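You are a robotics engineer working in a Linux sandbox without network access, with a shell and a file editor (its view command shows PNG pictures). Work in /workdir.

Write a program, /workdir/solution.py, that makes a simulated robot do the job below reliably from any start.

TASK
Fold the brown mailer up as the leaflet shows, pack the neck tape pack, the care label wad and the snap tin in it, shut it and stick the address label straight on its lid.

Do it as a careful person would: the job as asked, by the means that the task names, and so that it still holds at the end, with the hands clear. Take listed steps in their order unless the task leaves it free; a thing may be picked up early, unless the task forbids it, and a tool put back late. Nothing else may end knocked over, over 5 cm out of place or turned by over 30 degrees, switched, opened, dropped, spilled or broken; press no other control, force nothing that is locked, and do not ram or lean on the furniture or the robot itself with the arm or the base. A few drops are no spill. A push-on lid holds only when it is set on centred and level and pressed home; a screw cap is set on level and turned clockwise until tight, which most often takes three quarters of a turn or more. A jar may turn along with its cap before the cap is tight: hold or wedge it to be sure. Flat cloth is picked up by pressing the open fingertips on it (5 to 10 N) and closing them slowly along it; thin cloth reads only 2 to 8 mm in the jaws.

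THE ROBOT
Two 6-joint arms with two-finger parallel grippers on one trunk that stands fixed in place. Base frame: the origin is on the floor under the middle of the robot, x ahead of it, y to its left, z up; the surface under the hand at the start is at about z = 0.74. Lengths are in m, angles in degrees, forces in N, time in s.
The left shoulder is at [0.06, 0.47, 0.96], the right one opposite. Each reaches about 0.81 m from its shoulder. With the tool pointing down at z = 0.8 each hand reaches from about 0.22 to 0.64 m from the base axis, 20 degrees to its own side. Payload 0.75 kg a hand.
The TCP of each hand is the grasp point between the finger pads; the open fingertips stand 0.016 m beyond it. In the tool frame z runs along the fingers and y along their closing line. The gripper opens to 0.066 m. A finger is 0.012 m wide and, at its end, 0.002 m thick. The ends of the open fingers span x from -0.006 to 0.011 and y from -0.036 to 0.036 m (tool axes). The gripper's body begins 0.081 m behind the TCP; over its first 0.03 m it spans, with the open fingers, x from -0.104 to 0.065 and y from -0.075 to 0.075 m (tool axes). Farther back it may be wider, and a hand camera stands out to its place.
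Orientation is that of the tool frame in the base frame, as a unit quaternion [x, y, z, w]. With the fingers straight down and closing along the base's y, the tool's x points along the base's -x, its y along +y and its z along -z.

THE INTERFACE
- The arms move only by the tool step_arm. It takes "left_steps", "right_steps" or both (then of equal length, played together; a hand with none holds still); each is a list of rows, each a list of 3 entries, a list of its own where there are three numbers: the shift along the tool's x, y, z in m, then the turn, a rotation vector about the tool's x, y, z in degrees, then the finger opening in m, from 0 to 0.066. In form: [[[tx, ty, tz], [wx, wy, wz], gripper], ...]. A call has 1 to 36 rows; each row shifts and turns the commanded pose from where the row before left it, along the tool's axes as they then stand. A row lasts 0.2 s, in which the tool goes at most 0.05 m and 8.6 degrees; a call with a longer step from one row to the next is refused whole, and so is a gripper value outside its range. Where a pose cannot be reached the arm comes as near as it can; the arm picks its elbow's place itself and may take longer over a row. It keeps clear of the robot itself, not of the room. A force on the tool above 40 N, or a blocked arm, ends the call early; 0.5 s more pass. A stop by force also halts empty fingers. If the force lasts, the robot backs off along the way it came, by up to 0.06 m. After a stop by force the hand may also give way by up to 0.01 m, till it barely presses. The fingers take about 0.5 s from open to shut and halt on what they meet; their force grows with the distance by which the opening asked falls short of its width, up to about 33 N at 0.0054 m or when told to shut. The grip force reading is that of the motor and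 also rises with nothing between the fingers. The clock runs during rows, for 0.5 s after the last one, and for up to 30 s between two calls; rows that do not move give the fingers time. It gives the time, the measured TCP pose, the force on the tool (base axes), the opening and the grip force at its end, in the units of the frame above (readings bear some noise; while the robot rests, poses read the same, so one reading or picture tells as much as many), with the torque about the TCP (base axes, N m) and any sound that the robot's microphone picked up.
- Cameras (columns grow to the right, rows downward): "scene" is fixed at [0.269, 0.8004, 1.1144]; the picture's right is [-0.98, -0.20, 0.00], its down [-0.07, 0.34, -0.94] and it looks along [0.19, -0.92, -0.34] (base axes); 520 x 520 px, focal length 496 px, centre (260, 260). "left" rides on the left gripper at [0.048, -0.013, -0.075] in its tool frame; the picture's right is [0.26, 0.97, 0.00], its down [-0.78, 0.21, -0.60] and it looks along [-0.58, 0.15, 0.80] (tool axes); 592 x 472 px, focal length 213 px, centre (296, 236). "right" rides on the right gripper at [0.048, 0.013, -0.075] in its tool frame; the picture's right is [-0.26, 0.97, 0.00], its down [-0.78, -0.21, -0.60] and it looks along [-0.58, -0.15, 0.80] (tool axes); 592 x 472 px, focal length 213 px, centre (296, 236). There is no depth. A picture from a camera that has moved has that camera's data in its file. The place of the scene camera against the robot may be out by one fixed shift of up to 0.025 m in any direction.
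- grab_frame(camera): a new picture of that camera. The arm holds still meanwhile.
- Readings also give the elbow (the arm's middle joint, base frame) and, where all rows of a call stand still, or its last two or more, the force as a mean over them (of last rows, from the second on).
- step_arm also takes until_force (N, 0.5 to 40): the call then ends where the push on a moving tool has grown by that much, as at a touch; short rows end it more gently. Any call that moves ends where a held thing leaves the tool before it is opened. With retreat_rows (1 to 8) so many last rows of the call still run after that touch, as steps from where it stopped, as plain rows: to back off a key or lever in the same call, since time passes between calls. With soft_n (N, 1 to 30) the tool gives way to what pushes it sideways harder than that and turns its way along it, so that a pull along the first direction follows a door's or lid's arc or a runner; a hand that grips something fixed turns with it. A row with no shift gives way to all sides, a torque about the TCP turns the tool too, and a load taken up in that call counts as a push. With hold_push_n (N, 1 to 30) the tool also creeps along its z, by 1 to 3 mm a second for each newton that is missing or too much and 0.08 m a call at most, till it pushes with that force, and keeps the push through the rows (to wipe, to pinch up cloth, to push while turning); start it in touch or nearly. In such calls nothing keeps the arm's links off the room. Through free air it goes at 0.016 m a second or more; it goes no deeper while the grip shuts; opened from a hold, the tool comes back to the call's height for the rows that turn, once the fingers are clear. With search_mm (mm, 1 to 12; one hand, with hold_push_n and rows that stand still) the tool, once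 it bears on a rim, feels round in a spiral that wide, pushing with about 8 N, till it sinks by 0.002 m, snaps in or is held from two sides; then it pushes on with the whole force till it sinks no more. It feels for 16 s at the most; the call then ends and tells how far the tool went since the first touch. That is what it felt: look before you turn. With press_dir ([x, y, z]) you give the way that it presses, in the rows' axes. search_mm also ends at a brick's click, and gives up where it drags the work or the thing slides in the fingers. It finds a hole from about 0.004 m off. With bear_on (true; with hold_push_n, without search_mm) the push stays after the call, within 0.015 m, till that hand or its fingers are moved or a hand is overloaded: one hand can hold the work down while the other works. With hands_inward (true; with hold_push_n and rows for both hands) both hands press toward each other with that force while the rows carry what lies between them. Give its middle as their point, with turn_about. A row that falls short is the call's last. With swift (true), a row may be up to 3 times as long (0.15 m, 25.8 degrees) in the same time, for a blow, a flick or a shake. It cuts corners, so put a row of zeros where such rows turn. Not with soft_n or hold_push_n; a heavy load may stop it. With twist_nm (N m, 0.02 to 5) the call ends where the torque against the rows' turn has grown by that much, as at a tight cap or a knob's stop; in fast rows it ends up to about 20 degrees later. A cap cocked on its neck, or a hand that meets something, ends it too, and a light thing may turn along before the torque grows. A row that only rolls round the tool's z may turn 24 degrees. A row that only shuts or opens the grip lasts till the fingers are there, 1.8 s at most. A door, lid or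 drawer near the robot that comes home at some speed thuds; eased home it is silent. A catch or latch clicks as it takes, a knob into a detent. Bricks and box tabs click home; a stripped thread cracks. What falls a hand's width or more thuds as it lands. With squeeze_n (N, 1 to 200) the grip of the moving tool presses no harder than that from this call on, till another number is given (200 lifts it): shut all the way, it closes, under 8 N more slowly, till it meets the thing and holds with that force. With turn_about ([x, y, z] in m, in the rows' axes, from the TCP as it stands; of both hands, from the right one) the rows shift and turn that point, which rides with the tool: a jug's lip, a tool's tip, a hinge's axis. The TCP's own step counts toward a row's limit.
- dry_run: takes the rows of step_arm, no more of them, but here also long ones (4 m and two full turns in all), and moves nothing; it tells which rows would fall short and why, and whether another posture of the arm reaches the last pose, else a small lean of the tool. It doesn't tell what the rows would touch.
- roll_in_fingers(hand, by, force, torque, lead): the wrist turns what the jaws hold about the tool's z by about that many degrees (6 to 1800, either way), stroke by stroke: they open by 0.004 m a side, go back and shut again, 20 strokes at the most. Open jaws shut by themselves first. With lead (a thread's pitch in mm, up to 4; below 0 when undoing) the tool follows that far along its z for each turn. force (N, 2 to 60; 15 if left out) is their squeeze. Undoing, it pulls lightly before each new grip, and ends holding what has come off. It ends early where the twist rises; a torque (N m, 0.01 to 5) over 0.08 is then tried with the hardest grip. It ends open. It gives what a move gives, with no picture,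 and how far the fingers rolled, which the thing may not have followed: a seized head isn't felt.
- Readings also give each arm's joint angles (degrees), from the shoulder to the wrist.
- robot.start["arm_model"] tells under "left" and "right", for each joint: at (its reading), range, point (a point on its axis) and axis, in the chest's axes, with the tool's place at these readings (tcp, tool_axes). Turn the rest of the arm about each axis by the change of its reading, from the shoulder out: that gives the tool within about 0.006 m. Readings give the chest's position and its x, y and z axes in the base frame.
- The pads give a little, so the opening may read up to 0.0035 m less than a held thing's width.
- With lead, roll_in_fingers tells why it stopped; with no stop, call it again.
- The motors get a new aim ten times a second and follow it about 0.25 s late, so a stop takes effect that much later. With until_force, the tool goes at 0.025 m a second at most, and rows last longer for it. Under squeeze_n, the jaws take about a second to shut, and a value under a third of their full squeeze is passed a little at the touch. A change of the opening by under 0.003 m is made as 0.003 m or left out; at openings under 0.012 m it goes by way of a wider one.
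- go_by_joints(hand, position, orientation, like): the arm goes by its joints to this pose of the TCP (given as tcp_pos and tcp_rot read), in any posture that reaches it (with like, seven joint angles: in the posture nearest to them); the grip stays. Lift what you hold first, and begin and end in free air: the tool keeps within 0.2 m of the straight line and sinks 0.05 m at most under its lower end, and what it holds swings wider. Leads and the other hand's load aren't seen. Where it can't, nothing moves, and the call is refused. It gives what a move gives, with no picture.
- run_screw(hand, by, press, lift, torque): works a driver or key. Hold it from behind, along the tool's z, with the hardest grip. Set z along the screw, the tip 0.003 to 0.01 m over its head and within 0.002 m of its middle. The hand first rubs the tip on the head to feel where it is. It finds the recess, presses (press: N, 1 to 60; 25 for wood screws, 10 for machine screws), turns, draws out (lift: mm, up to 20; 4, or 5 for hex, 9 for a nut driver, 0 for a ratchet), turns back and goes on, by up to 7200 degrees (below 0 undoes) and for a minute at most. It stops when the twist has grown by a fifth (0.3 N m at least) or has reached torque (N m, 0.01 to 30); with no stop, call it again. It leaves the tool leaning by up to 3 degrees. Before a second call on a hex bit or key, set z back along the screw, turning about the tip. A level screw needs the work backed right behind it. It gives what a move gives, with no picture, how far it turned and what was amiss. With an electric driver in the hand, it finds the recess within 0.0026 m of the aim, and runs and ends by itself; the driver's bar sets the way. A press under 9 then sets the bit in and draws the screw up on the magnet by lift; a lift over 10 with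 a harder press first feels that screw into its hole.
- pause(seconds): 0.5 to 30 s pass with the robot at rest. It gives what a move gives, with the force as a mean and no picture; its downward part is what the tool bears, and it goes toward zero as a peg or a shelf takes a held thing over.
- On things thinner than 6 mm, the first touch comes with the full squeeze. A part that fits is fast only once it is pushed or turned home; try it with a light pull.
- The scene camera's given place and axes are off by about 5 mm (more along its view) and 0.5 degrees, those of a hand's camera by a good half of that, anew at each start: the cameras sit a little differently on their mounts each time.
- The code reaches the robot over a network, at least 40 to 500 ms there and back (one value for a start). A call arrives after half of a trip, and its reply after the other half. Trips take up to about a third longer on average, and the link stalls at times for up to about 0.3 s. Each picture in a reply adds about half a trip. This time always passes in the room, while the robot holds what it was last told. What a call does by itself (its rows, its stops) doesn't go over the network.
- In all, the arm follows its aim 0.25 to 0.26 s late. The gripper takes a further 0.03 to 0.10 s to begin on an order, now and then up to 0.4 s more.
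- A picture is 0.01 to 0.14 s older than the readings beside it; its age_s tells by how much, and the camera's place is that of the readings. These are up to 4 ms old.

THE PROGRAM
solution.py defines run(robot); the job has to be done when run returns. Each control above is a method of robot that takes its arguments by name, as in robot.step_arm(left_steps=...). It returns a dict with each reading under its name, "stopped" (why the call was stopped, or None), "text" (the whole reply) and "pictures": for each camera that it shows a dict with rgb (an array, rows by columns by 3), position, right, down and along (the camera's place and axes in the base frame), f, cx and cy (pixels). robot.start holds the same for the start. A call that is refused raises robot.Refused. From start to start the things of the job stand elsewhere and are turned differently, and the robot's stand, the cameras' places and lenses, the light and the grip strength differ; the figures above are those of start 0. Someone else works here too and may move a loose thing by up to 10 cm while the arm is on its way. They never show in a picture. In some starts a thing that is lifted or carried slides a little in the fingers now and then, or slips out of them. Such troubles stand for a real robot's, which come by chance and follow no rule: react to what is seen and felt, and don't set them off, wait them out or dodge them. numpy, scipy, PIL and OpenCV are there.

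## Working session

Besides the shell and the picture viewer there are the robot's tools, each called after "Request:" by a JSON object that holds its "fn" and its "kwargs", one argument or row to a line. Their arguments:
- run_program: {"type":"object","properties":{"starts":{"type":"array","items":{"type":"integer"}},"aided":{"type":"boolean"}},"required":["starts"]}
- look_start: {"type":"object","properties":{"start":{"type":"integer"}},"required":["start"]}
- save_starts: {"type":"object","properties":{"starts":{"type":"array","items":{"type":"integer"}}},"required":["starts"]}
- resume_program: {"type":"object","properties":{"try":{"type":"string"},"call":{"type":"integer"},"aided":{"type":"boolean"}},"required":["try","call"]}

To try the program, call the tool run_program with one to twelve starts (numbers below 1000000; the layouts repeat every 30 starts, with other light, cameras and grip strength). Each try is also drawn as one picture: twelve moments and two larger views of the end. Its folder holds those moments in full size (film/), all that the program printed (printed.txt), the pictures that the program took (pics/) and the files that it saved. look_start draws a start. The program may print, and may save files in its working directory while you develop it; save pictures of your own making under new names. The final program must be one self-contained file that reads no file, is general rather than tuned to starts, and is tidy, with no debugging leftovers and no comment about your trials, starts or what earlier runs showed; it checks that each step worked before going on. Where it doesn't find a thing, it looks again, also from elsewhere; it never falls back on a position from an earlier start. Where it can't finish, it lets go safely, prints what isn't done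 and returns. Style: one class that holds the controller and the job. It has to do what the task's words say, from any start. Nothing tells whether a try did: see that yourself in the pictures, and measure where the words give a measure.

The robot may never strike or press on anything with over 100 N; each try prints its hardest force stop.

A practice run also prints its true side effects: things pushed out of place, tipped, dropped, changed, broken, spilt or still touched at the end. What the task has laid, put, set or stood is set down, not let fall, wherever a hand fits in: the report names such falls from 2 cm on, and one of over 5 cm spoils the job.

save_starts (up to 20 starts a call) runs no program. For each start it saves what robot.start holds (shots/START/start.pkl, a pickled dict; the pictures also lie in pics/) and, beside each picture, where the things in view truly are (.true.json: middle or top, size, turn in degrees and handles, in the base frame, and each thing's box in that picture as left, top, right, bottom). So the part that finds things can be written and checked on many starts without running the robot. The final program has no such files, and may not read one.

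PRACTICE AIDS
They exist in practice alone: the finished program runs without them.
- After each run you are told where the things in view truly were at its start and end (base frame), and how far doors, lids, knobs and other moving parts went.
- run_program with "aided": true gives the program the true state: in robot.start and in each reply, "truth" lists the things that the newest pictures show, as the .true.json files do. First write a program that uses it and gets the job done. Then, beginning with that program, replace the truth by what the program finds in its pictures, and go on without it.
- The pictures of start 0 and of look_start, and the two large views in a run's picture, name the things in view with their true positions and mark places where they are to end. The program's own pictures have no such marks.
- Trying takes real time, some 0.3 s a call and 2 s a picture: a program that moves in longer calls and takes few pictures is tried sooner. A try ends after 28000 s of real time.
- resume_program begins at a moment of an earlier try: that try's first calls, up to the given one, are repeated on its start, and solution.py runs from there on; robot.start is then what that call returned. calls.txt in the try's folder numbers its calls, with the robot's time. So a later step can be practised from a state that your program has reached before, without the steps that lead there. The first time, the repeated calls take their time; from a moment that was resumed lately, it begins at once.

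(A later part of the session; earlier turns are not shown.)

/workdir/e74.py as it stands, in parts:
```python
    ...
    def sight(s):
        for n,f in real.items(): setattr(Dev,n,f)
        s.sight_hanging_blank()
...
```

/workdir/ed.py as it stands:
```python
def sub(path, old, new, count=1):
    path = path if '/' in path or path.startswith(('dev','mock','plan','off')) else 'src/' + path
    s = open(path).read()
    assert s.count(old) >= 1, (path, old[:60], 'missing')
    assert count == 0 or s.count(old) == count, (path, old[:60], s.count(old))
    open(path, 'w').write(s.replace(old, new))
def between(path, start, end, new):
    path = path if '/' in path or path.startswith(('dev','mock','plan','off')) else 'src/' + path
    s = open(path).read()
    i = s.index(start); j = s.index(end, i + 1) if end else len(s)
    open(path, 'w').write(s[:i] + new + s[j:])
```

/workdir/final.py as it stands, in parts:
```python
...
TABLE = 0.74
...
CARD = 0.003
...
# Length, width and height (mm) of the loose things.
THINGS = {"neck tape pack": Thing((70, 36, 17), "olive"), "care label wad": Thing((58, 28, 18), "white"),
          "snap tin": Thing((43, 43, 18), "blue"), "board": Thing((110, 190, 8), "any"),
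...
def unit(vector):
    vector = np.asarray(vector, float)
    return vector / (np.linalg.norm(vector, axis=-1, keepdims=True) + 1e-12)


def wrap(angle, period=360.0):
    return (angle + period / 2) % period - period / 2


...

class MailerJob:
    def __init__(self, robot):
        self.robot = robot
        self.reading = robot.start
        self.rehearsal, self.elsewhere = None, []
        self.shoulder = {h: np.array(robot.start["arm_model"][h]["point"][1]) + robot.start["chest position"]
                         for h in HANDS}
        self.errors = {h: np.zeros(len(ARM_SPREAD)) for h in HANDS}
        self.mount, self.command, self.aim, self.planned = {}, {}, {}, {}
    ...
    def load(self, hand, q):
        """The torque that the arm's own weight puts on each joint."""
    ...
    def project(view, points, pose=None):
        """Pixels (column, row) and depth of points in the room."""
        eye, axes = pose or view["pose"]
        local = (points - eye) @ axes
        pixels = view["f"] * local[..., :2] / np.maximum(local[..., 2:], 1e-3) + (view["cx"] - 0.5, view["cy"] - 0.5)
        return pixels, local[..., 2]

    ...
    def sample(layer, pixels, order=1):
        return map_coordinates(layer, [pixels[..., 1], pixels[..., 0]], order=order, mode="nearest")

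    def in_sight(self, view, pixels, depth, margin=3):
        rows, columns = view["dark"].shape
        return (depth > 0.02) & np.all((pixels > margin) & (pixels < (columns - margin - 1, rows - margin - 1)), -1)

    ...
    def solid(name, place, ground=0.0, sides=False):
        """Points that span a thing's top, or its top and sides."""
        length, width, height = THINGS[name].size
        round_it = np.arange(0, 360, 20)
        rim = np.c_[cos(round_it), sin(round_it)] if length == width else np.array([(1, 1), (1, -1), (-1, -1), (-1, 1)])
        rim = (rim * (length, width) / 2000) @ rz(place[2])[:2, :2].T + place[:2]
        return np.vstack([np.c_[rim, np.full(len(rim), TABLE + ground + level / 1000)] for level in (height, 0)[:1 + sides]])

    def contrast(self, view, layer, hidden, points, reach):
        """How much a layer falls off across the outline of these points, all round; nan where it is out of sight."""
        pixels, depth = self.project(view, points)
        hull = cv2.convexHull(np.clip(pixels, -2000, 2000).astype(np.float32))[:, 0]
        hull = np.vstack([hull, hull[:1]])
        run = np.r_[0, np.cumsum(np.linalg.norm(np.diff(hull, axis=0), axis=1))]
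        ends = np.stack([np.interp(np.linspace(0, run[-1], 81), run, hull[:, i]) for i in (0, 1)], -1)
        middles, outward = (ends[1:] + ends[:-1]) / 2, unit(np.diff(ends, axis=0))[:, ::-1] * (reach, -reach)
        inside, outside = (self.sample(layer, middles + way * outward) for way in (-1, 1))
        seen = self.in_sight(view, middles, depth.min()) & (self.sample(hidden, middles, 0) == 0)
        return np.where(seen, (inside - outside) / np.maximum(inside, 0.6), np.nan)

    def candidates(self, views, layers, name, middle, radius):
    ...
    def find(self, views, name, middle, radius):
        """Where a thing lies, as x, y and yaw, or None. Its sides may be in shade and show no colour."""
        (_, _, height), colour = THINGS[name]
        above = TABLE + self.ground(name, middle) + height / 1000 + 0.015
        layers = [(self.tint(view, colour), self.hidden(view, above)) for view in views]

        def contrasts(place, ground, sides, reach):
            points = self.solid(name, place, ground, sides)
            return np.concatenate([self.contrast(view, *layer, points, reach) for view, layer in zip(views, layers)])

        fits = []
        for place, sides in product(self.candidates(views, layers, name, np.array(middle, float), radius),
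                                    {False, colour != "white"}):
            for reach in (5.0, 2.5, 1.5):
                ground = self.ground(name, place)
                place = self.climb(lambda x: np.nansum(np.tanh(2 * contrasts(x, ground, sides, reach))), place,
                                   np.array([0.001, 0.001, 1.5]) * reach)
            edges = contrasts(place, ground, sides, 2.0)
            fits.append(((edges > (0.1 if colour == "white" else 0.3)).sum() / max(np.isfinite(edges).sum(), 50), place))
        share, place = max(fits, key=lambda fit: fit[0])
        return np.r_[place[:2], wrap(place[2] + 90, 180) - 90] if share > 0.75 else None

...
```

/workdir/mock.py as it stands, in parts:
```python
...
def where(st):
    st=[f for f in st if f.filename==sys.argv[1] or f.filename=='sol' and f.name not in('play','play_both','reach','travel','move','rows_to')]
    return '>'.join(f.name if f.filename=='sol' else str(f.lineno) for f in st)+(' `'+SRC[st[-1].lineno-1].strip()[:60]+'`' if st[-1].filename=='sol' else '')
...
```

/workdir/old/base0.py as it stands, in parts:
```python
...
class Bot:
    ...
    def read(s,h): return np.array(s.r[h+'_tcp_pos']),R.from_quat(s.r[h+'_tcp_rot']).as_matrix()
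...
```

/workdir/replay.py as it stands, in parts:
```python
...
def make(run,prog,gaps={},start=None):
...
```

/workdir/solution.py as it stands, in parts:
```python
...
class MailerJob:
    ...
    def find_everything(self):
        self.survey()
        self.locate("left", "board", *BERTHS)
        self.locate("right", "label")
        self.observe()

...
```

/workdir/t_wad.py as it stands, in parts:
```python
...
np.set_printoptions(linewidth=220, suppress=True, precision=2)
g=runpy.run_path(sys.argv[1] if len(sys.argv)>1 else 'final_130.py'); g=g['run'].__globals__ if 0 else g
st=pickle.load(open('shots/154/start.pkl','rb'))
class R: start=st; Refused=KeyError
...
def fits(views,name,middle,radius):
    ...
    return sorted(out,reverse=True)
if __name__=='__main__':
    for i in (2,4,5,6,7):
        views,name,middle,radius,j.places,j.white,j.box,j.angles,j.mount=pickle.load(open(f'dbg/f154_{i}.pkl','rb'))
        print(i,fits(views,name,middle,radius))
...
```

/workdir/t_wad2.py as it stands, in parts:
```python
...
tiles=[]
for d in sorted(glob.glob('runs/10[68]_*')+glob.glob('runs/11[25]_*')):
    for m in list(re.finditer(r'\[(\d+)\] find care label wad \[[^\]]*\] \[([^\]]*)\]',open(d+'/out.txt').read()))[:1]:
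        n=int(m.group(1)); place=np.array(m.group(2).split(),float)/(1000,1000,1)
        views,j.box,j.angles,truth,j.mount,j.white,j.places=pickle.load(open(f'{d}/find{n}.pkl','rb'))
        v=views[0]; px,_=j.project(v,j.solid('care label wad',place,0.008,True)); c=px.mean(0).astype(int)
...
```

View /tmp/wads.png

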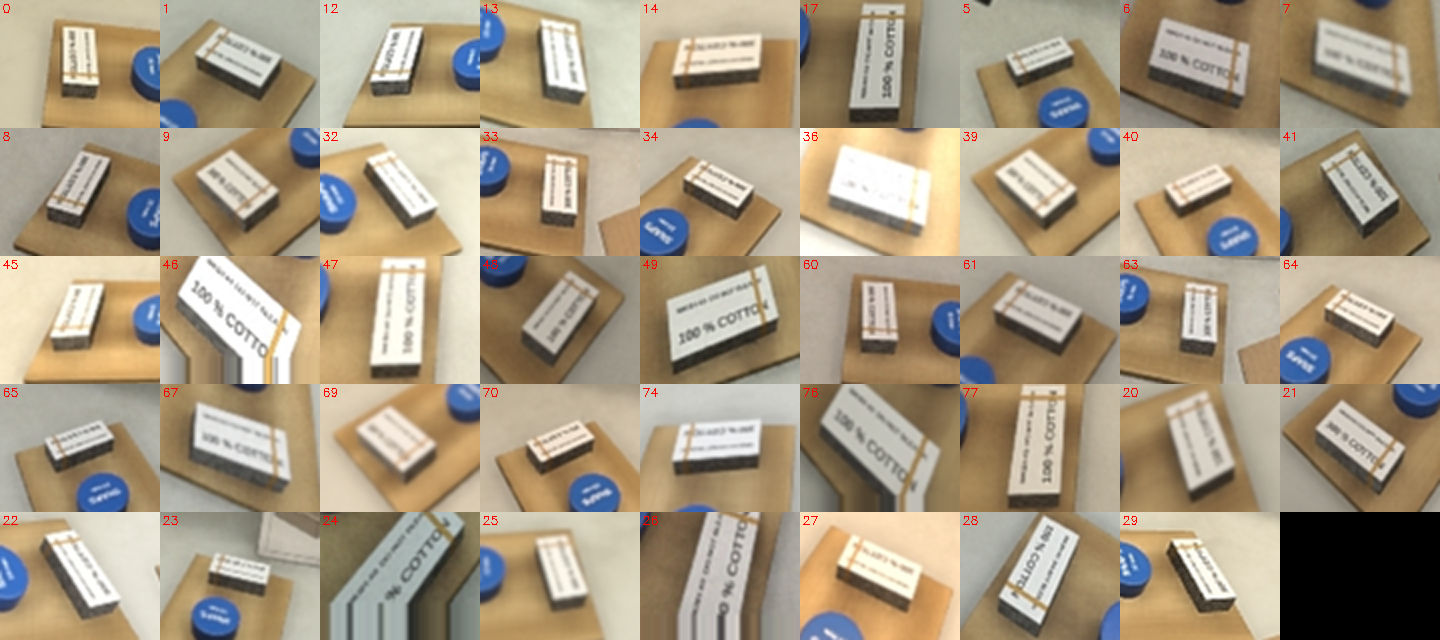

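```bash
cd /workdir; cat > p131.py <<'EOF'
from ed import sub
sub('src/c_things.py','''    def contrast(self, view, layer, hidden, points, reach):
        """How much a layer falls off across the outline of these points, all round; nan where it is out of sight."""
        pixels, depth = self.project(view, points)
''','''    def outline(self, view, points):
        """Pixels all round the outline of these points, the way outward at each, and whether each is in the picture."""
        pixels, depth = self.project(view, points)
''')
sub('src/c_things.py','''        middles, outward = (ends[1:] + ends[:-1]) / 2, unit(np.diff(ends, axis=0))[:, ::-1] * (reach, -reach)
        inside, outside = (self.sample(layer, middles + way * outward) for way in (-1, 1))
        seen = self.in_sight(view, middles, depth.min()) & (self.sample(hidden, middles, 0) == 0)
        return np.where(seen, (inside - outside) / np.maximum(inside, 0.6), np.nan)
''','''        middles = (ends[1:] + ends[:-1]) / 2
        return middles, unit(np.diff(ends, axis=0))[:, ::-1] * (1, -1), self.in_sight(view, middles, depth.min())

    def contrast(self, view, layer, hidden, points, reach):
        """How much a layer falls off across the outline of these points, all round; nan where it is out of sight."""
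        middles, outward, seen = self.outline(view, points)
        inside, outside = (self.sample(layer, middles + way * reach * outward) for way in (-1, 1))
        seen &= self.sample(hidden, middles, 0) == 0
        return np.where(seen, (inside - outside) / np.maximum(inside, 0.6), np.nan)

    def against_table(self, view, name, place):
        """Where, round the top of a thing on the board, the view goes past the board to the bare table."""
        ground, eye = self.ground(name, place), view["pose"][0]
        middles, outward, _ = self.outline(view, self.solid(name, place, ground))
        rays = self.rays(view, middles + 4 * outward)
        behind = eye + rays * (TABLE + ground - eye[2]) / np.minimum(rays[:, 2:], -0.1)
        return [ground > CARD and self.ground(name, spot) == 0 for spot in behind]
''')
sub('src/c_things.py','''        """Where a thing lies, as x, y and yaw, or None. Its sides may be in shade and show no colour."""''',
'''        """Where a thing lies, as x, y and yaw, or None. Shaded sides may show no colour, nor white an edge on the table."""''')
sub('src/c_things.py','''            fits.append(((edges > (0.1 if colour == "white" else 0.3)).sum() / max(np.isfinite(edges).sum(), 50), place))
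''','''            shown, due = edges > (0.1 if colour == "white" else 0.3), np.isfinite(edges)
            if colour == "white":
                due &= ~np.concatenate([self.against_table(view, name, place) for view in views])
            fits.append((shown.sum() / max((shown | due).sum(), 50), place))
''')
EOF
python p131.py; ./final.sh; cp final.py cand_131.py
cat > t_wad3.py <<'EOF'
import sys,glob,pickle,re,runpy,numpy as np,cv2
from multiprocessing import Pool
np.set_printoptions(linewidth=220, suppress=True, precision=1)
st=pickle.load(open('shots/154/start.pkl','rb'))
class R: start=st; Refused=KeyError
def mk(p):
    g={}; exec(open(p).read().replace('        return np.r_[place[:2], wrap(place[2] + 90, 180) - 90] if share','        self.share = round(float(share), 2); self.last = place\n        return np.r_[place[:2], wrap(place[2] + 90, 180) - 90] if share'),g); return g['MailerJob'](R())
old,new=mk('final_130.py'),mk('cand_131.py'); W='care label wad'
def both(views,state,middle,radius,name=W):
    out=[]
    for j in (old,new):
        j.__dict__.update(state); r=j.find(views,name,middle,radius); out.append((j.share,j.last))
    return out
def painted(views,state,place):
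    new.__dict__.update(state); v=dict(views[0]); rgb=v['rgb'].astype(np.uint8).copy()
    px,_=new.project(v,new.solid(W,place,0.008,True)); m=np.zeros(rgb.shape[:2],np.uint8)
    cv2.fillConvexPoly(m,cv2.convexHull(np.round(px).astype(np.int32)),1); m=cv2.dilate(m,np.ones((7,7),np.uint8))>0
    bp,_=new.project(v,new.solid('board',state['places']['board'])); b=np.zeros_like(m,np.uint8); cv2.fillConvexPoly(b,cv2.convexHull(np.round(bp).astype(np.int32)),1); b=b>0
    ring=(cv2.dilate(m.astype(np.uint8),np.ones((9,9),np.uint8))>0)&~m
    rgb[m&b]=np.median(rgb[ring&b],0); rgb[m&~b]=np.median(rgb[ring&~b],0) if (ring&~b).sum()>30 else state['white']['left']
    v['rgb']=rgb; return [v]
def job(d):
    o=[]
    for k,m in enumerate(re.finditer(r'\[(\d+)\] find (care label wad|label) \[[^\]]*\] \[([^\]]*)\]',open(d+'/out.txt').read())):
        n=int(m.group(1)); name=m.group(2); place=np.array(m.group(3).split(),float)/(1000,1000,1)
        views,box,angles,truth,mount,white,places=pickle.load(open(f'{d}/find{n}.pkl','rb'))
        for v in views: v['dark']=np.zeros(v['rgb'].shape[:2])
        state=dict(box=box,angles=angles,mount=mount,white=white,places=places)
        middle=places['board'] if n<80 and name==W else place
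        (a,pa),(b,pb)=both(views,state,middle,0.2 if n<80 else 0.1,name)
        dd=1000*np.linalg.norm((pa-pb)[:2])
        if abs(a-b)>0.005 or dd>0.5: o.append(f'{n}{name[0]}:{a}>{b}'+(f' MOVED{dd:.0f}' if dd>0.5 else ''))
        if n<80 and name==W and b>0.75:
            (a,_),(b,_)=both(painted(views,state,pb),state,middle,0.2); o.append(f'(gone {a}>{b})')
    return d[5:]+' '+' '.join(o)
if __name__=='__main__':
    for i in (2,4,5,6,7):
        views,name,middle,radius,places,white,box,angles,mount=pickle.load(open(f'dbg/f154_{i}.pkl','rb'))
        state=dict(box=box,angles=angles,mount=mount,white=white,places=places)
        print(i,[(s,p*(1000,1000,1)) for s,p in both(views,state,middle,radius)],'gone',[s for s,_ in both(painted(views,state,np.array([.517,.396,73])),state,middle,radius)])
    with Pool(4) as p: print('\n'.join(p.map(job,sorted(glob.glob('runs/10[68]_*')+glob.glob('runs/11[25]_*')))))
EOF
python t_wad3.py
```

```text
unused: ['__init__']
undefined: set()
2077 lines, longest 130 >130: 0
2 [(0.64, array([517.2, 395.6,  73. ])), (1.0, array([517.2, 395.6,  73. ]))] gone [0.55, 0.55]
4 [(0.53, array([408.4, 278.9,  91.3])), (0.82, array([516.6, 394.8,  71.6]))] gone [0.53, 0.53]
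5 [(0.59, array([517.1, 395.8,  74.2])), (0.94, array([517.1, 395.8,  74.2]))] gone [0.53, 0.53]
6 [(0.53, array([535.9,  -1. ,  63.2])), (0.53, array([535.9,  -1. ,  63.2]))] gone [0.53, 0.53]
7 [(0.6, array([517.9, 396. ,  74.2])), (0.96, array([517.9, 396. ,  74.2]))] gone [0.51, 0.51]
106_start0 (gone 0.54>0.54)
106_start1 40c:0.96>1.0 (gone 0.71>0.71) 546c:0.88>1.0
106_start10 
106_start12 40c:0.99>1.0 (gone 0.53>0.53)
106_start13 40c:0.97>1.0 (gone 0.54>0.54)
106_start14 (gone 0.54>0.54) 537c:0.86>1.0
106_start17 (gone 0.53>0.53) 577c:0.84>0.92
106_start5 40c:0.99>1.0 (gone 0.54>0.54)
106_start6 (gone 0.47>0.47)
106_start7 (gone 0.41>0.41)
106_start8 40c:0.99>1.0 (gone 0.6>0.6)
106_start9 (gone 0.6>0.6)
108_start32 40c:0.82>1.0 (gone 0.55>0.55) 536c:0.94>1.0
108_start33 (gone 0.6>0.6)
108_start34 40c:0.99>1.0 (gone 0.54>0.54) 561c:0.94>1.0
108_start36 (gone 0.47>0.47) 580c:0.95>0.96
108_start39 (gone 0.6>0.6) 536c:0.9>0.95
108_start40 40c:0.97>1.0 (gone 0.53>0.53) 509c:0.82>0.92
108_start41 (gone 0.51>0.51) 556c:0.93>1.0
108_start45 38c:0.66>1.0 (gone 0.53>0.53) 42c:0.82>1.0 (gone 0.61>0.61)
108_start46 (gone 0.41>0.41) 543c:0.99>1.0
108_start47 (gone 0.53>0.53) 587c:0.84>0.91
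108_start48 (gone 0.51>0.51)
108_start49 (gone 0.42>0.42) 496c:0.8>0.96
112_start60 (gone 0.46>0.46) 469c:0.86>0.87
112_start61 (gone 0.71>0.71) 519c:0.89>1.0
112_start63 (gone 0.65>0.65)
112_start64 (gone 0.56>0.56) 489c:0.94>1.0
112_start65 (gone 0.54>0.54)
112_start67 (gone 0.76>0.76)
112_start69 (gone 0.61>0.61) 493c:0.86>0.97
112_start70 (gone 0.55>0.55) 490c:0.86>0.9
112_start72 
112_start74 (gone 0.54>0.54)
112_start76 (gone 0.42>0.42) 538c:0.96>1.0
112_start77 (gone 0.53>0.53)
115_start20 (gone 0.53>0.53) 559c:0.93>1.0 569c:0.55>0.88
115_start21 (gone 0.36>0.36) 529c:0.85>1.0
115_start22 42c:0.89>1.0 (gone 0.46>0.46)
115_start23 (gone 0.54>0.54)
115_start24 (gone 0.44>0.44)
115_start25 42c:0.99>1.0 (gone 0.54>0.54)
115_start26 (gone 0.4>0.4)
115_start27 42c:0.64>1.0 (gone 0.47>0.47) 44c:0.97>1.0 (gone 0.35>0.35) 511c:0.9>1.0
115_start28 (gone 0.68>0.68)
115_start29 42c:0.91>0.99 (gone 0.6>0.6)
```

Request:
{"fn": "save_starts", "kwargs": {
  "starts": [150]
}}

```text
shots/150: start.pkl, pics/000_scene.true.json, pics/000_right.true.json, pics/000_left.true.json
```

```bash
cd /workdir; diff final_130.py cand_131.py; cp -r src src_bak_131; cp cand_131.py final_131.py
```

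```text
1028,1029c1028,1029
<     def contrast(self, view, layer, hidden, points, reach):
<         """How much a layer falls off across the outline of these points, all round; nan where it is out of sight."""
---
>     def outline(self, view, points):
>         """Pixels all round the outline of these points, the way outward at each, and whether each is in the picture."""
1035,1037c1035,1042
<         middles, outward = (ends[1:] + ends[:-1]) / 2, unit(np.diff(ends, axis=0))[:, ::-1] * (reach, -reach)
<         inside, outside = (self.sample(layer, middles + way * outward) for way in (-1, 1))
<         seen = self.in_sight(view, middles, depth.min()) & (self.sample(hidden, middles, 0) == 0)
---
>         middles = (ends[1:] + ends[:-1]) / 2
>         return middles, unit(np.diff(ends, axis=0))[:, ::-1] * (1, -1), self.in_sight(view, middles, depth.min())
> 
>     def contrast(self, view, layer, hidden, points, reach):
>         """How much a layer falls off across the outline of these points, all round; nan where it is out of sight."""
>         middles, outward, seen = self.outline(view, points)
>         inside, outside = (self.sample(layer, middles + way * reach * outward) for way in (-1, 1))
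>         seen &= self.sample(hidden, middles, 0) == 0
1039a1045,1052
>     def against_table(self, view, name, place):
>         """Where, round the top of a thing on the board, the view goes past the board to the bare table."""
>         ground, eye = self.ground(name, place), view["pose"][0]
>         middles, outward, _ = self.outline(view, self.solid(name, place, ground))
>         rays = self.rays(view, middles + 4 * outward)
>         behind = eye + rays * (TABLE + ground - eye[2]) / np.minimum(rays[:, 2:], -0.1)
>         return [ground > CARD and self.ground(name, spot) == 0 for spot in behind]
> 
1071c1084
<         """Where a thing lies, as x, y and yaw, or None. Its sides may be in shade and show no colour."""
---
>         """Where a thing lies, as x, y and yaw, or None. Shaded sides may show no colour, nor white an edge on the table."""
1088c1101,1104
<             fits.append(((edges > (0.1 if colour == "white" else 0.3)).sum() / max(np.isfinite(edges).sum(), 50), place))
---
>             shown, due = edges > (0.1 if colour == "white" else 0.3), np.isfinite(edges)
>             if colour == "white":
>                 due &= ~np.concatenate([self.against_table(view, name, place) for view in views])
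>             fits.append((shown.sum() / max((shown | due).sum(), 50), place))
```

```bash
cd /workdir; python - <<'EOF'
import replay, numpy as np
for prog in ('final_130.py','final_131.py'):
    g,j=replay.make('130_start150',prog,{}, '150')
    j.find_everything(); print(prog,{k:(v*(1000,1000,1)).round(1).tolist() for k,v in j.places.items()})
EOF
grep -n "self.outline\b" final_131.py; cp final_131.py solution.py
```

```text
060_right.png fit 1.08 [343.9 -39.9   4.6] {} -> {}
final_130.py {'board': [511.1, 270.0, -169.1], 'neck tape pack': [521.3, 204.2, -173.2], 'care label wad': [499.0, 338.5, -165.5], 'snap tin': [504.5, 273.2, -13.7], 'label': [368.7, -345.0, -75.9]}
060_right.png fit 1.08 [343.9 -39.9   4.6] {} -> {}
final_131.py {'board': [511.1, 270.0, -169.1], 'neck tape pack': [521.3, 204.2, -173.2], 'care label wad': [499.0, 338.5, -165.5], 'snap tin': [504.5, 273.2, -13.7], 'label': [368.7, -345.0, -75.9]}
1040:        middles, outward, seen = self.outline(view, points)
1048:        middles, outward, _ = self.outline(view, self.solid(name, place, ground))
```

Request:
{"fn": "run_program", "kwargs": {
  "starts": [154,184,195,198,199,200,201,202,203,205,207,209]
}}

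```text
start 154: the program ran to its end; ended at 1195 s after 616 calls; force stops 0; side effects: none; picture: runs/133_start154/film.png
truly, at the start (base frame, m): brown mailer middle [0.327, 0.123, 0.741], turned -95.0 degrees; neck tape pack middle [0.38, 0.443, 0.756], turned 68.0 degrees; brown mailer inside top [0.331, 0.122, 0.743], turned -95.0 degrees; care label wad middle [0.51, 0.399, 0.757], turned 75.0 degrees; snap tin middle [0.448, 0.424, 0.757], turned 71.0 degrees; address label middle [0.371, -0.257, 0.816], turned -78.0 degrees; brown mailer right outer wall middle [0.316, -0.002, 0.741], turned to -0.0 degrees (shut 90.0, open 0.0); brown mailer right wall top middle [0.313, -0.037, 0.741], turned to 0.0 degrees (shut 90.0, open 0.0); brown mailer right front ear middle [0.23, 0.016, 0.741], turned to -0.0 degrees (shut 90.0, open 0.0); brown mailer right inner wall middle [0.31, -0.071, 0.741], turned to 0.0 degrees (shut 90.0, open 0.0); brown mailer right back ear middle [0.403, 0.0, 0.741], turned to 0.0 degrees (shut 90.0, open 0.0); brown mailer front wall middle [0.239, 0.13, 0.741], turned to 0.0 degrees (shut 90.0, open 0.0); trim board middle [0.444, 0.421, 0.744], turned 71.0 degrees; brown mailer back wall middle [0.414, 0.115, 0.741], turned to -0.0 degrees (shut 90.0, open 0.0); brown mailer left inner wall middle [0.343, 0.316, 0.741], turned to 0.0 degrees (shut 90.0, open 0.0); brown mailer right lid wing middle [0.492, 0.002, 0.741], turned to 0.0 degrees (shut 90.0, open 0.0)
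truly, at the end (base frame, m): address label middle [0.302, 0.057, 0.804], turned -88.0 degrees; brown mailer left wall top middle [0.298, 0.148, 0.805], turned to 89.5 degrees (shut 90.0, open 0.0); brown mailer right wall top middle [0.305, -0.032, 0.804], turned to 92.8 degrees (shut 90.0, open 0.0); brown mailer left outer wall middle [0.298, 0.151, 0.773], turned to 89.6 degrees (shut 90.0, open 0.0); brown mailer right outer wall middle [0.305, -0.036, 0.773], turned to 89.6 degrees (shut 90.0, open 0.0); brown mailer left inner wall middle [0.298, 0.144, 0.774], turned to 89.9 degrees (shut 90.0, open 0.0); brown mailer left lid wing middle [0.3, 0.137, 0.779], turned to 96.1 degrees (shut 90.0, open 0.0); brown mailer right lid wing middle [0.306, -0.023, 0.779], turned to 93.1 degrees (shut 90.0, open 0.0); brown mailer right inner wall middle [0.305, -0.028, 0.773], turned to 86.5 degrees (shut 90.0, open 0.0); label feeder middle [0.431, -0.244, 0.777], turned -79.0 degrees; brown mailer lid middle [0.302, 0.058, 0.802], turned to 91.4 degrees (shut 90.0, open 0.0); brown mailer front wall middle [0.245, 0.056, 0.773], turned to 89.4 degrees (shut 90.0, open 0.0); brown mailer tuck flap middle [0.248, 0.056, 0.772], turned to 88.2 degrees (shut 90.0, open 0.0); brown mailer back wall middle [0.358, 0.06, 0.773], turned to 91.0 degrees (shut 90.0, open 0.0); trim board middle [0.444, 0.421, 0.744], turned 71.0 degrees; pressing cloth middle [0.47, -0.459, 0.762], its own corners [[0.421, -0.541, 0.75], [0.524, -0.533, 0.748], [0.528, -0.384, 0.767], [0.391, -0.395, 0.796]], 35% lying open
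truly, parts that move: brown mailer right outer wall turns from 90 (shut) to 0 (open) degrees: -0 at the start, -0.9 to 90.4 on the way, 89.6 at the end; brown mailer right wall top turns from 90 (shut) to 0 (open) degrees: 0 at the start, -1.8 to 97.9 on the way, 92.8 at the end; brown mailer right front ear turns from 90 (shut) to 0 (open) degrees: -0 at the start, -47.8 to 145.5 on the way, 89.5 at the end; brown mailer right inner wall turns from 90 (shut) to 0 (open) degrees: 0 at the start, -0.1 to 111 on the way, 86.5 at the end; brown mailer right back ear turns from 90 (shut) to 0 (open) degrees: 0 at the start, -45.2 to 145.1 on the way, 89.5 at the end; brown mailer front wall turns from 90 (shut) to 0 (open) degrees: 0 at the start, 0 to 153.6 on the way, 89.4 at the end; brown mailer back wall turns from 90 (shut) to 0 (open) degrees: -0 at the start, -0 to 162.8 on the way, 91 at the end; brown mailer left inner wall turns from 90 (shut) to 0 (open) degrees: 0 at the start, -0.2 to 111.6 on the way, 89.9 at the end
The mailer is folded, packed, shut and labelled.

start 184: the program ran to its end; ended at 1460 s after 653 calls; force stops 0; side effects: none; picture: runs/133_start184/film.png
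truly, at the start (base frame, m): brown mailer middle [0.327, 0.123, 0.741], turned -95.0 degrees; neck tape pack middle [0.38, 0.443, 0.756], turned 68.0 degrees; brown mailer inside top [0.331, 0.122, 0.743], turned -95.0 degrees; care label wad middle [0.51, 0.399, 0.757], turned 75.0 degrees; snap tin middle [0.448, 0.424, 0.757], turned 71.0 degrees; address label middle [0.371, -0.257, 0.816], turned -78.0 degrees; brown mailer right outer wall middle [0.316, -0.002, 0.741], turned to -0.0 degrees (shut 90.0, open 0.0); brown mailer right front ear middle [0.23, 0.016, 0.741], turned to -0.0 degrees (shut 90.0, open 0.0); brown mailer right wall top middle [0.313, -0.037, 0.741], turned to 0.0 degrees (shut 90.0, open 0.0); brown mailer right inner wall middle [0.31, -0.071, 0.741], turned to 0.0 degrees (shut 90.0, open 0.0); brown mailer front wall middle [0.239, 0.13, 0.741], turned to 0.0 degrees (shut 90.0, open 0.0); brown mailer right back ear middle [0.403, 0.0, 0.741], turned to 0.0 degrees (shut 90.0, open 0.0); brown mailer back wall middle [0.414, 0.115, 0.741], turned to -0.0 degrees (shut 90.0, open 0.0); trim board middle [0.444, 0.421, 0.744], turned 71.0 degrees; brown mailer right lid wing middle [0.492, 0.002, 0.741], turned to 0.0 degrees (shut 90.0, open 0.0); brown mailer left inner wall middle [0.343, 0.316, 0.741], turned to 0.0 degrees (shut 90.0, open 0.0)
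truly, at the end (base frame, m): address label middle [0.37, 0.057, 0.804], turned -80.0 degrees; brown mailer left wall top middle [0.352, 0.148, 0.805], turned to 89.2 degrees (shut 90.0, open 0.0); brown mailer right wall top middle [0.386, -0.03, 0.805], turned to 89.3 degrees (shut 90.0, open 0.0); brown mailer left outer wall middle [0.351, 0.151, 0.773], turned to 89.6 degrees (shut 90.0, open 0.0); brown mailer right outer wall middle [0.386, -0.033, 0.773], turned to 89.6 degrees (shut 90.0, open 0.0); brown mailer left lid wing middle [0.354, 0.139, 0.779], turned to 90.7 degrees (shut 90.0, open 0.0); brown mailer left inner wall middle [0.352, 0.144, 0.774], turned to 90.2 degrees (shut 90.0, open 0.0); label feeder middle [0.431, -0.243, 0.777], turned -79.0 degrees; brown mailer right lid wing middle [0.385, -0.019, 0.779], turned to 95.2 degrees (shut 90.0, open 0.0); brown mailer right inner wall middle [0.385, -0.026, 0.774], turned to 90.0 degrees (shut 90.0, open 0.0); brown mailer lid middle [0.369, 0.059, 0.802], turned to 91.4 degrees (shut 90.0, open 0.0); brown mailer front wall middle [0.313, 0.048, 0.773], turned to 89.4 degrees (shut 90.0, open 0.0); brown mailer tuck flap middle [0.316, 0.049, 0.772], turned to 88.2 degrees (shut 90.0, open 0.0); brown mailer back wall middle [0.424, 0.07, 0.773], turned to 91.0 degrees (shut 90.0, open 0.0); trim board middle [0.444, 0.421, 0.744], turned 71.0 degrees; pressing cloth middle [0.47, -0.459, 0.762], its own corners [[0.421, -0.541, 0.75], [0.524, -0.533, 0.748], [0.528, -0.384, 0.767], [0.391, -0.395, 0.796]], 35% lying open
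truly, parts that move: brown mailer right outer wall turns from 90 (shut) to 0 (open) degrees: -0 at the start, -1.3 to 90.4 on the way, 89.6 at the end; brown mailer right front ear turns from 90 (shut) to 0 (open) degrees: -0 at the start, -34.8 to 144 on the way, 89.5 at the end; brown mailer right wall top turns from 90 (shut) to 0 (open) degrees: 0 at the start, -0.7 to 98.2 on the way, 89.3 at the end; brown mailer right inner wall turns from 90 (shut) to 0 (open) degrees: 0 at the start, -0.6 to 110.9 on the way, 90 at the end; brown mailer front wall turns from 90 (shut) to 0 (open) degrees: 0 at the start, 0 to 150.4 on the way, 89.4 at the end; brown mailer right back ear turns from 90 (shut) to 0 (open) degrees: 0 at the start, -35.7 to 145.5 on the way, 89.5 at the end; brown mailer back wall turns from 90 (shut) to 0 (open) degrees: -0 at the start, -0 to 158.4 on the way, 91 at the end; brown mailer right lid wing turns from 90 (shut) to 0 (open) degrees: 0 at the start, -1.5 to 159.8 on the way, 95.2 at the end
The mailer is folded, packed, shut and labelled.

start 195: the program ran to its end; ended at 1166 s after 550 calls; force stops 0; side effects: none; picture: runs/133_start195/film.png
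truly, at the start (base frame, m): brown mailer middle [0.356, 0.131, 0.741], turned -63.0 degrees; neck tape pack middle [0.504, 0.394, 0.756], turned -164.0 degrees; brown mailer inside top [0.359, 0.133, 0.743], turned -63.0 degrees; care label wad middle [0.46, 0.525, 0.757], turned -157.0 degrees; snap tin middle [0.478, 0.46, 0.757], turned -161.0 degrees; address label middle [0.349, -0.234, 0.816], turned -76.0 degrees; brown mailer right front ear middle [0.33, -0.01, 0.741], turned to -0.0 degrees (shut 90.0, open 0.0); brown mailer front wall middle [0.277, 0.092, 0.741], turned to 0.0 degrees (shut 90.0, open 0.0); brown mailer right outer wall middle [0.412, 0.02, 0.741], turned to -0.0 degrees (shut 90.0, open 0.0); brown mailer right wall top middle [0.427, -0.012, 0.741], turned to 0.0 degrees (shut 90.0, open 0.0); brown mailer right inner wall middle [0.442, -0.042, 0.741], turned to 0.0 degrees (shut 90.0, open 0.0); brown mailer left back ear middle [0.382, 0.273, 0.741], turned to 0.0 degrees (shut 90.0, open 0.0); brown mailer left inner wall middle [0.269, 0.305, 0.741], turned to 0.0 degrees (shut 90.0, open 0.0); trim board middle [0.482, 0.459, 0.744], turned -161.0 degrees; brown mailer left front ear middle [0.227, 0.196, 0.741], turned to -0.0 degrees (shut 90.0, open 0.0); brown mailer left lid wing middle [0.465, 0.304, 0.741], turned to 0.0 degrees (shut 90.0, open 0.0)
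truly, at the end (base frame, m): brown mailer middle [0.269, 0.079, 0.741], turned -87.0 degrees; neck tape pack middle [0.504, 0.394, 0.756], turned -164.0 degrees; brown mailer inside top [0.273, 0.079, 0.743], turned -87.0 degrees; care label wad middle [0.46, 0.525, 0.757], turned -157.0 degrees; snap tin middle [0.478, 0.46, 0.757], turned -161.0 degrees; address label middle [0.349, -0.234, 0.816], turned -76.0 degrees; brown mailer right wall top middle [0.273, -0.011, 0.805], turned to 88.7 degrees (shut 90.0, open 0.0); brown mailer right lid wing middle [0.342, 0.003, 0.863], turned to 96.8 degrees (shut 90.0, open 0.0); brown mailer right inner wall middle [0.273, -0.007, 0.774], turned to 90.6 degrees (shut 90.0, open 0.0); brown mailer right outer wall middle [0.273, -0.014, 0.773], turned to 89.6 degrees (shut 90.0, open 0.0); brown mailer front wall middle [0.213, 0.076, 0.773], turned to 89.6 degrees (shut 90.0, open 0.0); brown mailer right back ear middle [0.305, -0.01, 0.772], turned to 89.5 degrees (shut 90.0, open 0.0); brown mailer lid middle [0.357, 0.083, 0.85], turned to -33.6 degrees (shut 90.0, open 0.0); brown mailer tuck flap middle [0.375, 0.084, 0.92], turned to 61.0 degrees (shut 90.0, open 0.0); brown mailer back wall middle [0.326, 0.082, 0.773], turned to 89.5 degrees (shut 90.0, open 0.0); brown mailer left wall top middle [0.265, 0.169, 0.805], turned to 90.1 degrees (shut 90.0, open 0.0)
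truly, parts that move: brown mailer right front ear turns from 90 (shut) to 0 (open) degrees: -0 at the start, -52.6 to 142.5 on the way, 89.5 at the end; brown mailer front wall turns from 90 (shut) to 0 (open) degrees: 0 at the start, 0 to 155.5 on the way, 89.6 at the end; brown mailer right outer wall turns from 90 (shut) to 0 (open) degrees: -0 at the start, -2 to 90.4 on the way, 89.6 at the end; brown mailer right wall top turns from 90 (shut) to 0 (open) degrees: 0 at the start, -0.1 to 98.3 on the way, 88.7 at the end; brown mailer right inner wall turns from 90 (shut) to 0 (open) degrees: 0 at the start, 0 to 110.4 on the way, 90.6 at the end; brown mailer left back ear turns from 90 (shut) to 0 (open) degrees: 0 at the start, -78.8 to 147 on the way, 89.5 at the end; brown mailer left inner wall turns from 90 (shut) to 0 (open) degrees: 0 at the start, -0.5 to 113.1 on the way, 89.2 at the end; brown mailer left front ear turns from 90 (shut) to 0 (open) degrees: -0 at the start, -25.1 to 140.3 on the way, 89.5 at the end
Stopped: an arm could not go all its way. Not done: packing, shutting the lid, the label.

start 198: the program ran to its end; ended at 1283 s after 627 calls; force stops 0; side effects: none; picture: runs/133_start198/film.png
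truly, at the start (base frame, m): brown mailer middle [0.345, 0.059, 0.741], turned -77.0 degrees; neck tape pack middle [0.493, 0.458, 0.756], turned -28.0 degrees; brown mailer inside top [0.349, 0.06, 0.743], turned -77.0 degrees; care label wad middle [0.434, 0.333, 0.757], turned -21.0 degrees; snap tin middle [0.466, 0.392, 0.757], turned -25.0 degrees; address label middle [0.387, -0.246, 0.816], turned -109.0 degrees; brown mailer front wall middle [0.26, 0.039, 0.741], turned to 0.0 degrees (shut 90.0, open 0.0); brown mailer right front ear middle [0.287, -0.072, 0.741], turned to -0.0 degrees (shut 90.0, open 0.0); brown mailer right outer wall middle [0.374, -0.063, 0.741], turned to -0.0 degrees (shut 90.0, open 0.0); brown mailer right wall top middle [0.382, -0.097, 0.741], turned to 0.0 degrees (shut 90.0, open 0.0); brown mailer right inner wall middle [0.389, -0.13, 0.741], turned to 0.0 degrees (shut 90.0, open 0.0); brown mailer back wall middle [0.431, 0.079, 0.741], turned to -0.0 degrees (shut 90.0, open 0.0); brown mailer left front ear middle [0.235, 0.152, 0.741], turned to -0.0 degrees (shut 90.0, open 0.0); brown mailer right back ear middle [0.456, -0.033, 0.741], turned to 0.0 degrees (shut 90.0, open 0.0); brown mailer left outer wall middle [0.317, 0.181, 0.741], turned to -0.0 degrees (shut 90.0, open 0.0); brown mailer left wall top middle [0.309, 0.215, 0.741], turned to 0.0 degrees (shut 90.0, open 0.0)
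truly, at the end (base frame, m): address label middle [0.338, 0.06, 0.804], turned -84.0 degrees; brown mailer left wall top middle [0.329, 0.149, 0.805], turned to 90.4 degrees (shut 90.0, open 0.0); brown mailer right wall top middle [0.35, -0.03, 0.804], turned to 93.9 degrees (shut 90.0, open 0.0); brown mailer left outer wall middle [0.329, 0.152, 0.773], turned to 89.6 degrees (shut 90.0, open 0.0); brown mailer left lid wing middle [0.331, 0.139, 0.779], turned to 94.4 degrees (shut 90.0, open 0.0); brown mailer left inner wall middle [0.33, 0.145, 0.773], turned to 89.0 degrees (shut 90.0, open 0.0); brown mailer right outer wall middle [0.35, -0.034, 0.773], turned to 89.6 degrees (shut 90.0, open 0.0); brown mailer right lid wing middle [0.35, -0.021, 0.779], turned to 92.2 degrees (shut 90.0, open 0.0); brown mailer right inner wall middle [0.349, -0.027, 0.773], turned to 85.4 degrees (shut 90.0, open 0.0); label feeder middle [0.445, -0.265, 0.777], turned -109.0 degrees; brown mailer lid middle [0.34, 0.059, 0.802], turned to 91.3 degrees (shut 90.0, open 0.0); brown mailer front wall middle [0.283, 0.053, 0.773], turned to 89.2 degrees (shut 90.0, open 0.0); brown mailer tuck flap middle [0.286, 0.053, 0.772], turned to 88.3 degrees (shut 90.0, open 0.0); brown mailer back wall middle [0.395, 0.066, 0.773], turned to 91.2 degrees (shut 90.0, open 0.0); trim board middle [0.464, 0.396, 0.744], turned -25.0 degrees; pressing cloth middle [0.471, -0.458, 0.762], its own corners [[0.421, -0.541, 0.75], [0.525, -0.533, 0.748], [0.528, -0.384, 0.767], [0.392, -0.395, 0.796]], 35% lying open
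truly, parts that move: brown mailer front wall turns from 90 (shut) to 0 (open) degrees: 0 at the start, 0 to 155.6 on the way, 89.2 at the end; brown mailer right front ear turns from 90 (shut) to 0 (open) degrees: -0 at the start, -56.2 to 143.7 on the way, 89.5 at the end; brown mailer right outer wall turns from 90 (shut) to 0 (open) degrees: -0 at the start, -0.4 to 90.4 on the way, 89.6 at the end; brown mailer right wall top turns from 90 (shut) to 0 (open) degrees: 0 at the start, 0 to 99.9 on the way, 93.9 at the end; brown mailer right inner wall turns from 90 (shut) to 0 (open) degrees: 0 at the start, -0.2 to 113.6 on the way, 85.4 at the end; brown mailer back wall turns from 90 (shut) to 0 (open) degrees: -0 at the start, -0 to 162.9 on the way, 91.2 at the end; brown mailer left front ear turns from 90 (shut) to 0 (open) degrees: -0 at the start, -27.8 to 145.5 on the way, 89.5 at the end; brown mailer right back ear turns from 90 (shut) to 0 (open) degrees: 0 at the start, -41.8 to 145.7 on the way, 89.5 at the end
The mailer is folded, packed, shut and labelled.

start 199: the program ran to its end; ended at 1256 s after 604 calls; force stops 0; side effects: none; picture: runs/133_start199/film.png
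truly, at the start (base frame, m): brown mailer middle [0.324, 0.077, 0.741], turned -80.0 degrees; neck tape pack middle [0.47, 0.442, 0.756], turned -61.0 degrees; brown mailer inside top [0.328, 0.078, 0.743], turned -80.0 degrees; care label wad middle [0.353, 0.369, 0.757], turned -54.0 degrees; snap tin middle [0.412, 0.401, 0.757], turned -58.0 degrees; address label middle [0.358, -0.248, 0.816], turned -108.0 degrees; trim board middle [0.412, 0.406, 0.744], turned -58.0 degrees; brown mailer left inner wall middle [0.29, 0.268, 0.741], turned to 0.0 degrees (shut 90.0, open 0.0); brown mailer left lid wing middle [0.478, 0.211, 0.741], turned to 0.0 degrees (shut 90.0, open 0.0); brown mailer left back ear middle [0.389, 0.205, 0.741], turned to 0.0 degrees (shut 90.0, open 0.0); brown mailer right front ear middle [0.259, -0.051, 0.741], turned to -0.0 degrees (shut 90.0, open 0.0); brown mailer right outer wall middle [0.346, -0.046, 0.741], turned to -0.0 degrees (shut 90.0, open 0.0); brown mailer left wall top middle [0.296, 0.234, 0.741], turned to 0.0 degrees (shut 90.0, open 0.0); brown mailer front wall middle [0.238, 0.062, 0.741], turned to 0.0 degrees (shut 90.0, open 0.0); brown mailer right wall top middle [0.352, -0.08, 0.741], turned to 0.0 degrees (shut 90.0, open 0.0); brown mailer right inner wall middle [0.358, -0.114, 0.741], turned to 0.0 degrees (shut 90.0, open 0.0)
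truly, at the end (base frame, m): address label middle [0.377, 0.053, 0.804], turned -81.0 degrees; brown mailer right wall top middle [0.393, -0.034, 0.804], turned to 93.9 degrees (shut 90.0, open 0.0); brown mailer left wall top middle [0.36, 0.144, 0.805], turned to 88.5 degrees (shut 90.0, open 0.0); brown mailer right outer wall middle [0.394, -0.037, 0.773], turned to 89.6 degrees (shut 90.0, open 0.0); brown mailer left outer wall middle [0.359, 0.147, 0.773], turned to 89.6 degrees (shut 90.0, open 0.0); brown mailer right lid wing middle [0.392, -0.024, 0.779], turned to 94.1 degrees (shut 90.0, open 0.0); brown mailer right inner wall middle [0.392, -0.03, 0.773], turned to 85.4 degrees (shut 90.0, open 0.0); brown mailer left inner wall middle [0.361, 0.14, 0.774], turned to 90.8 degrees (shut 90.0, open 0.0); brown mailer left lid wing middle [0.363, 0.133, 0.779], turned to 95.5 degrees (shut 90.0, open 0.0); label feeder middle [0.416, -0.266, 0.777], turned -108.0 degrees; brown mailer lid middle [0.377, 0.055, 0.802], turned to 91.4 degrees (shut 90.0, open 0.0); brown mailer front wall middle [0.321, 0.044, 0.773], turned to 89.4 degrees (shut 90.0, open 0.0); brown mailer tuck flap middle [0.324, 0.045, 0.772], turned to 88.2 degrees (shut 90.0, open 0.0); trim board middle [0.412, 0.406, 0.744], turned -58.0 degrees; brown mailer back wall middle [0.431, 0.065, 0.773], turned to 91.0 degrees (shut 90.0, open 0.0); pressing cloth middle [0.47, -0.459, 0.762], its own corners [[0.421, -0.541, 0.75], [0.524, -0.533, 0.748], [0.528, -0.384, 0.767], [0.391, -0.395, 0.796]], 35% lying open
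truly, parts that move: brown mailer left inner wall turns from 90 (shut) to 0 (open) degrees: 0 at the start, -0.2 to 114.8 on the way, 90.8 at the end; brown mailer left lid wing turns from 90 (shut) to 0 (open) degrees: 0 at the start, 0 to 161.5 on the way, 95.5 at the end; brown mailer left back ear turns from 90 (shut) to 0 (open) degrees: 0 at the start, -78.8 to 146.9 on the way, 89.5 at the end; brown mailer right front ear turns from 90 (shut) to 0 (open) degrees: -0 at the start, -65.4 to 143.7 on the way, 89.5 at the end; brown mailer right outer wall turns from 90 (shut) to 0 (open) degrees: -0 at the start, -2.5 to 90.4 on the way, 89.6 at the end; brown mailer left wall top turns from 90 (shut) to 0 (open) degrees: 0 at the start, 0 to 98.3 on the way, 88.5 at the end; brown mailer front wall turns from 90 (shut) to 0 (open) degrees: 0 at the start, 0 to 158.3 on the way, 89.4 at the end; brown mailer right wall top turns from 90 (shut) to 0 (open) degrees: 0 at the start, -0.9 to 98.3 on the way, 93.9 at the end
The mailer is folded, packed, shut and labelled.

start 200: the program ran to its end; ended at 1472 s after 673 calls; force stops 0; side effects: none; picture: runs/133_start200/film.png
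truly, at the start (base frame, m): brown mailer middle [0.303, 0.127, 0.741], turned -93.0 degrees; neck tape pack middle [0.301, 0.515, 0.756], turned 39.0 degrees; brown mailer inside top [0.307, 0.127, 0.743], turned -93.0 degrees; care label wad middle [0.393, 0.412, 0.757], turned 46.0 degrees; snap tin middle [0.351, 0.465, 0.757], turned 42.0 degrees; address label middle [0.343, -0.225, 0.816], turned -80.0 degrees; brown mailer right outer wall middle [0.296, 0.002, 0.741], turned to -0.0 degrees (shut 90.0, open 0.0); brown mailer right front ear middle [0.21, 0.017, 0.741], turned to -0.0 degrees (shut 90.0, open 0.0); brown mailer right wall top middle [0.294, -0.033, 0.741], turned to 0.0 degrees (shut 90.0, open 0.0); brown mailer front wall middle [0.215, 0.132, 0.741], turned to 0.0 degrees (shut 90.0, open 0.0); brown mailer right back ear middle [0.383, 0.007, 0.741], turned to 0.0 degrees (shut 90.0, open 0.0); brown mailer back wall middle [0.391, 0.122, 0.741], turned to -0.0 degrees (shut 90.0, open 0.0); brown mailer right inner wall middle [0.292, -0.067, 0.741], turned to 0.0 degrees (shut 90.0, open 0.0); brown mailer left outer wall middle [0.31, 0.252, 0.741], turned to -0.0 degrees (shut 90.0, open 0.0); trim board middle [0.346, 0.464, 0.744], turned 42.0 degrees; brown mailer left front ear middle [0.223, 0.247, 0.741], turned to -0.0 degrees (shut 90.0, open 0.0)
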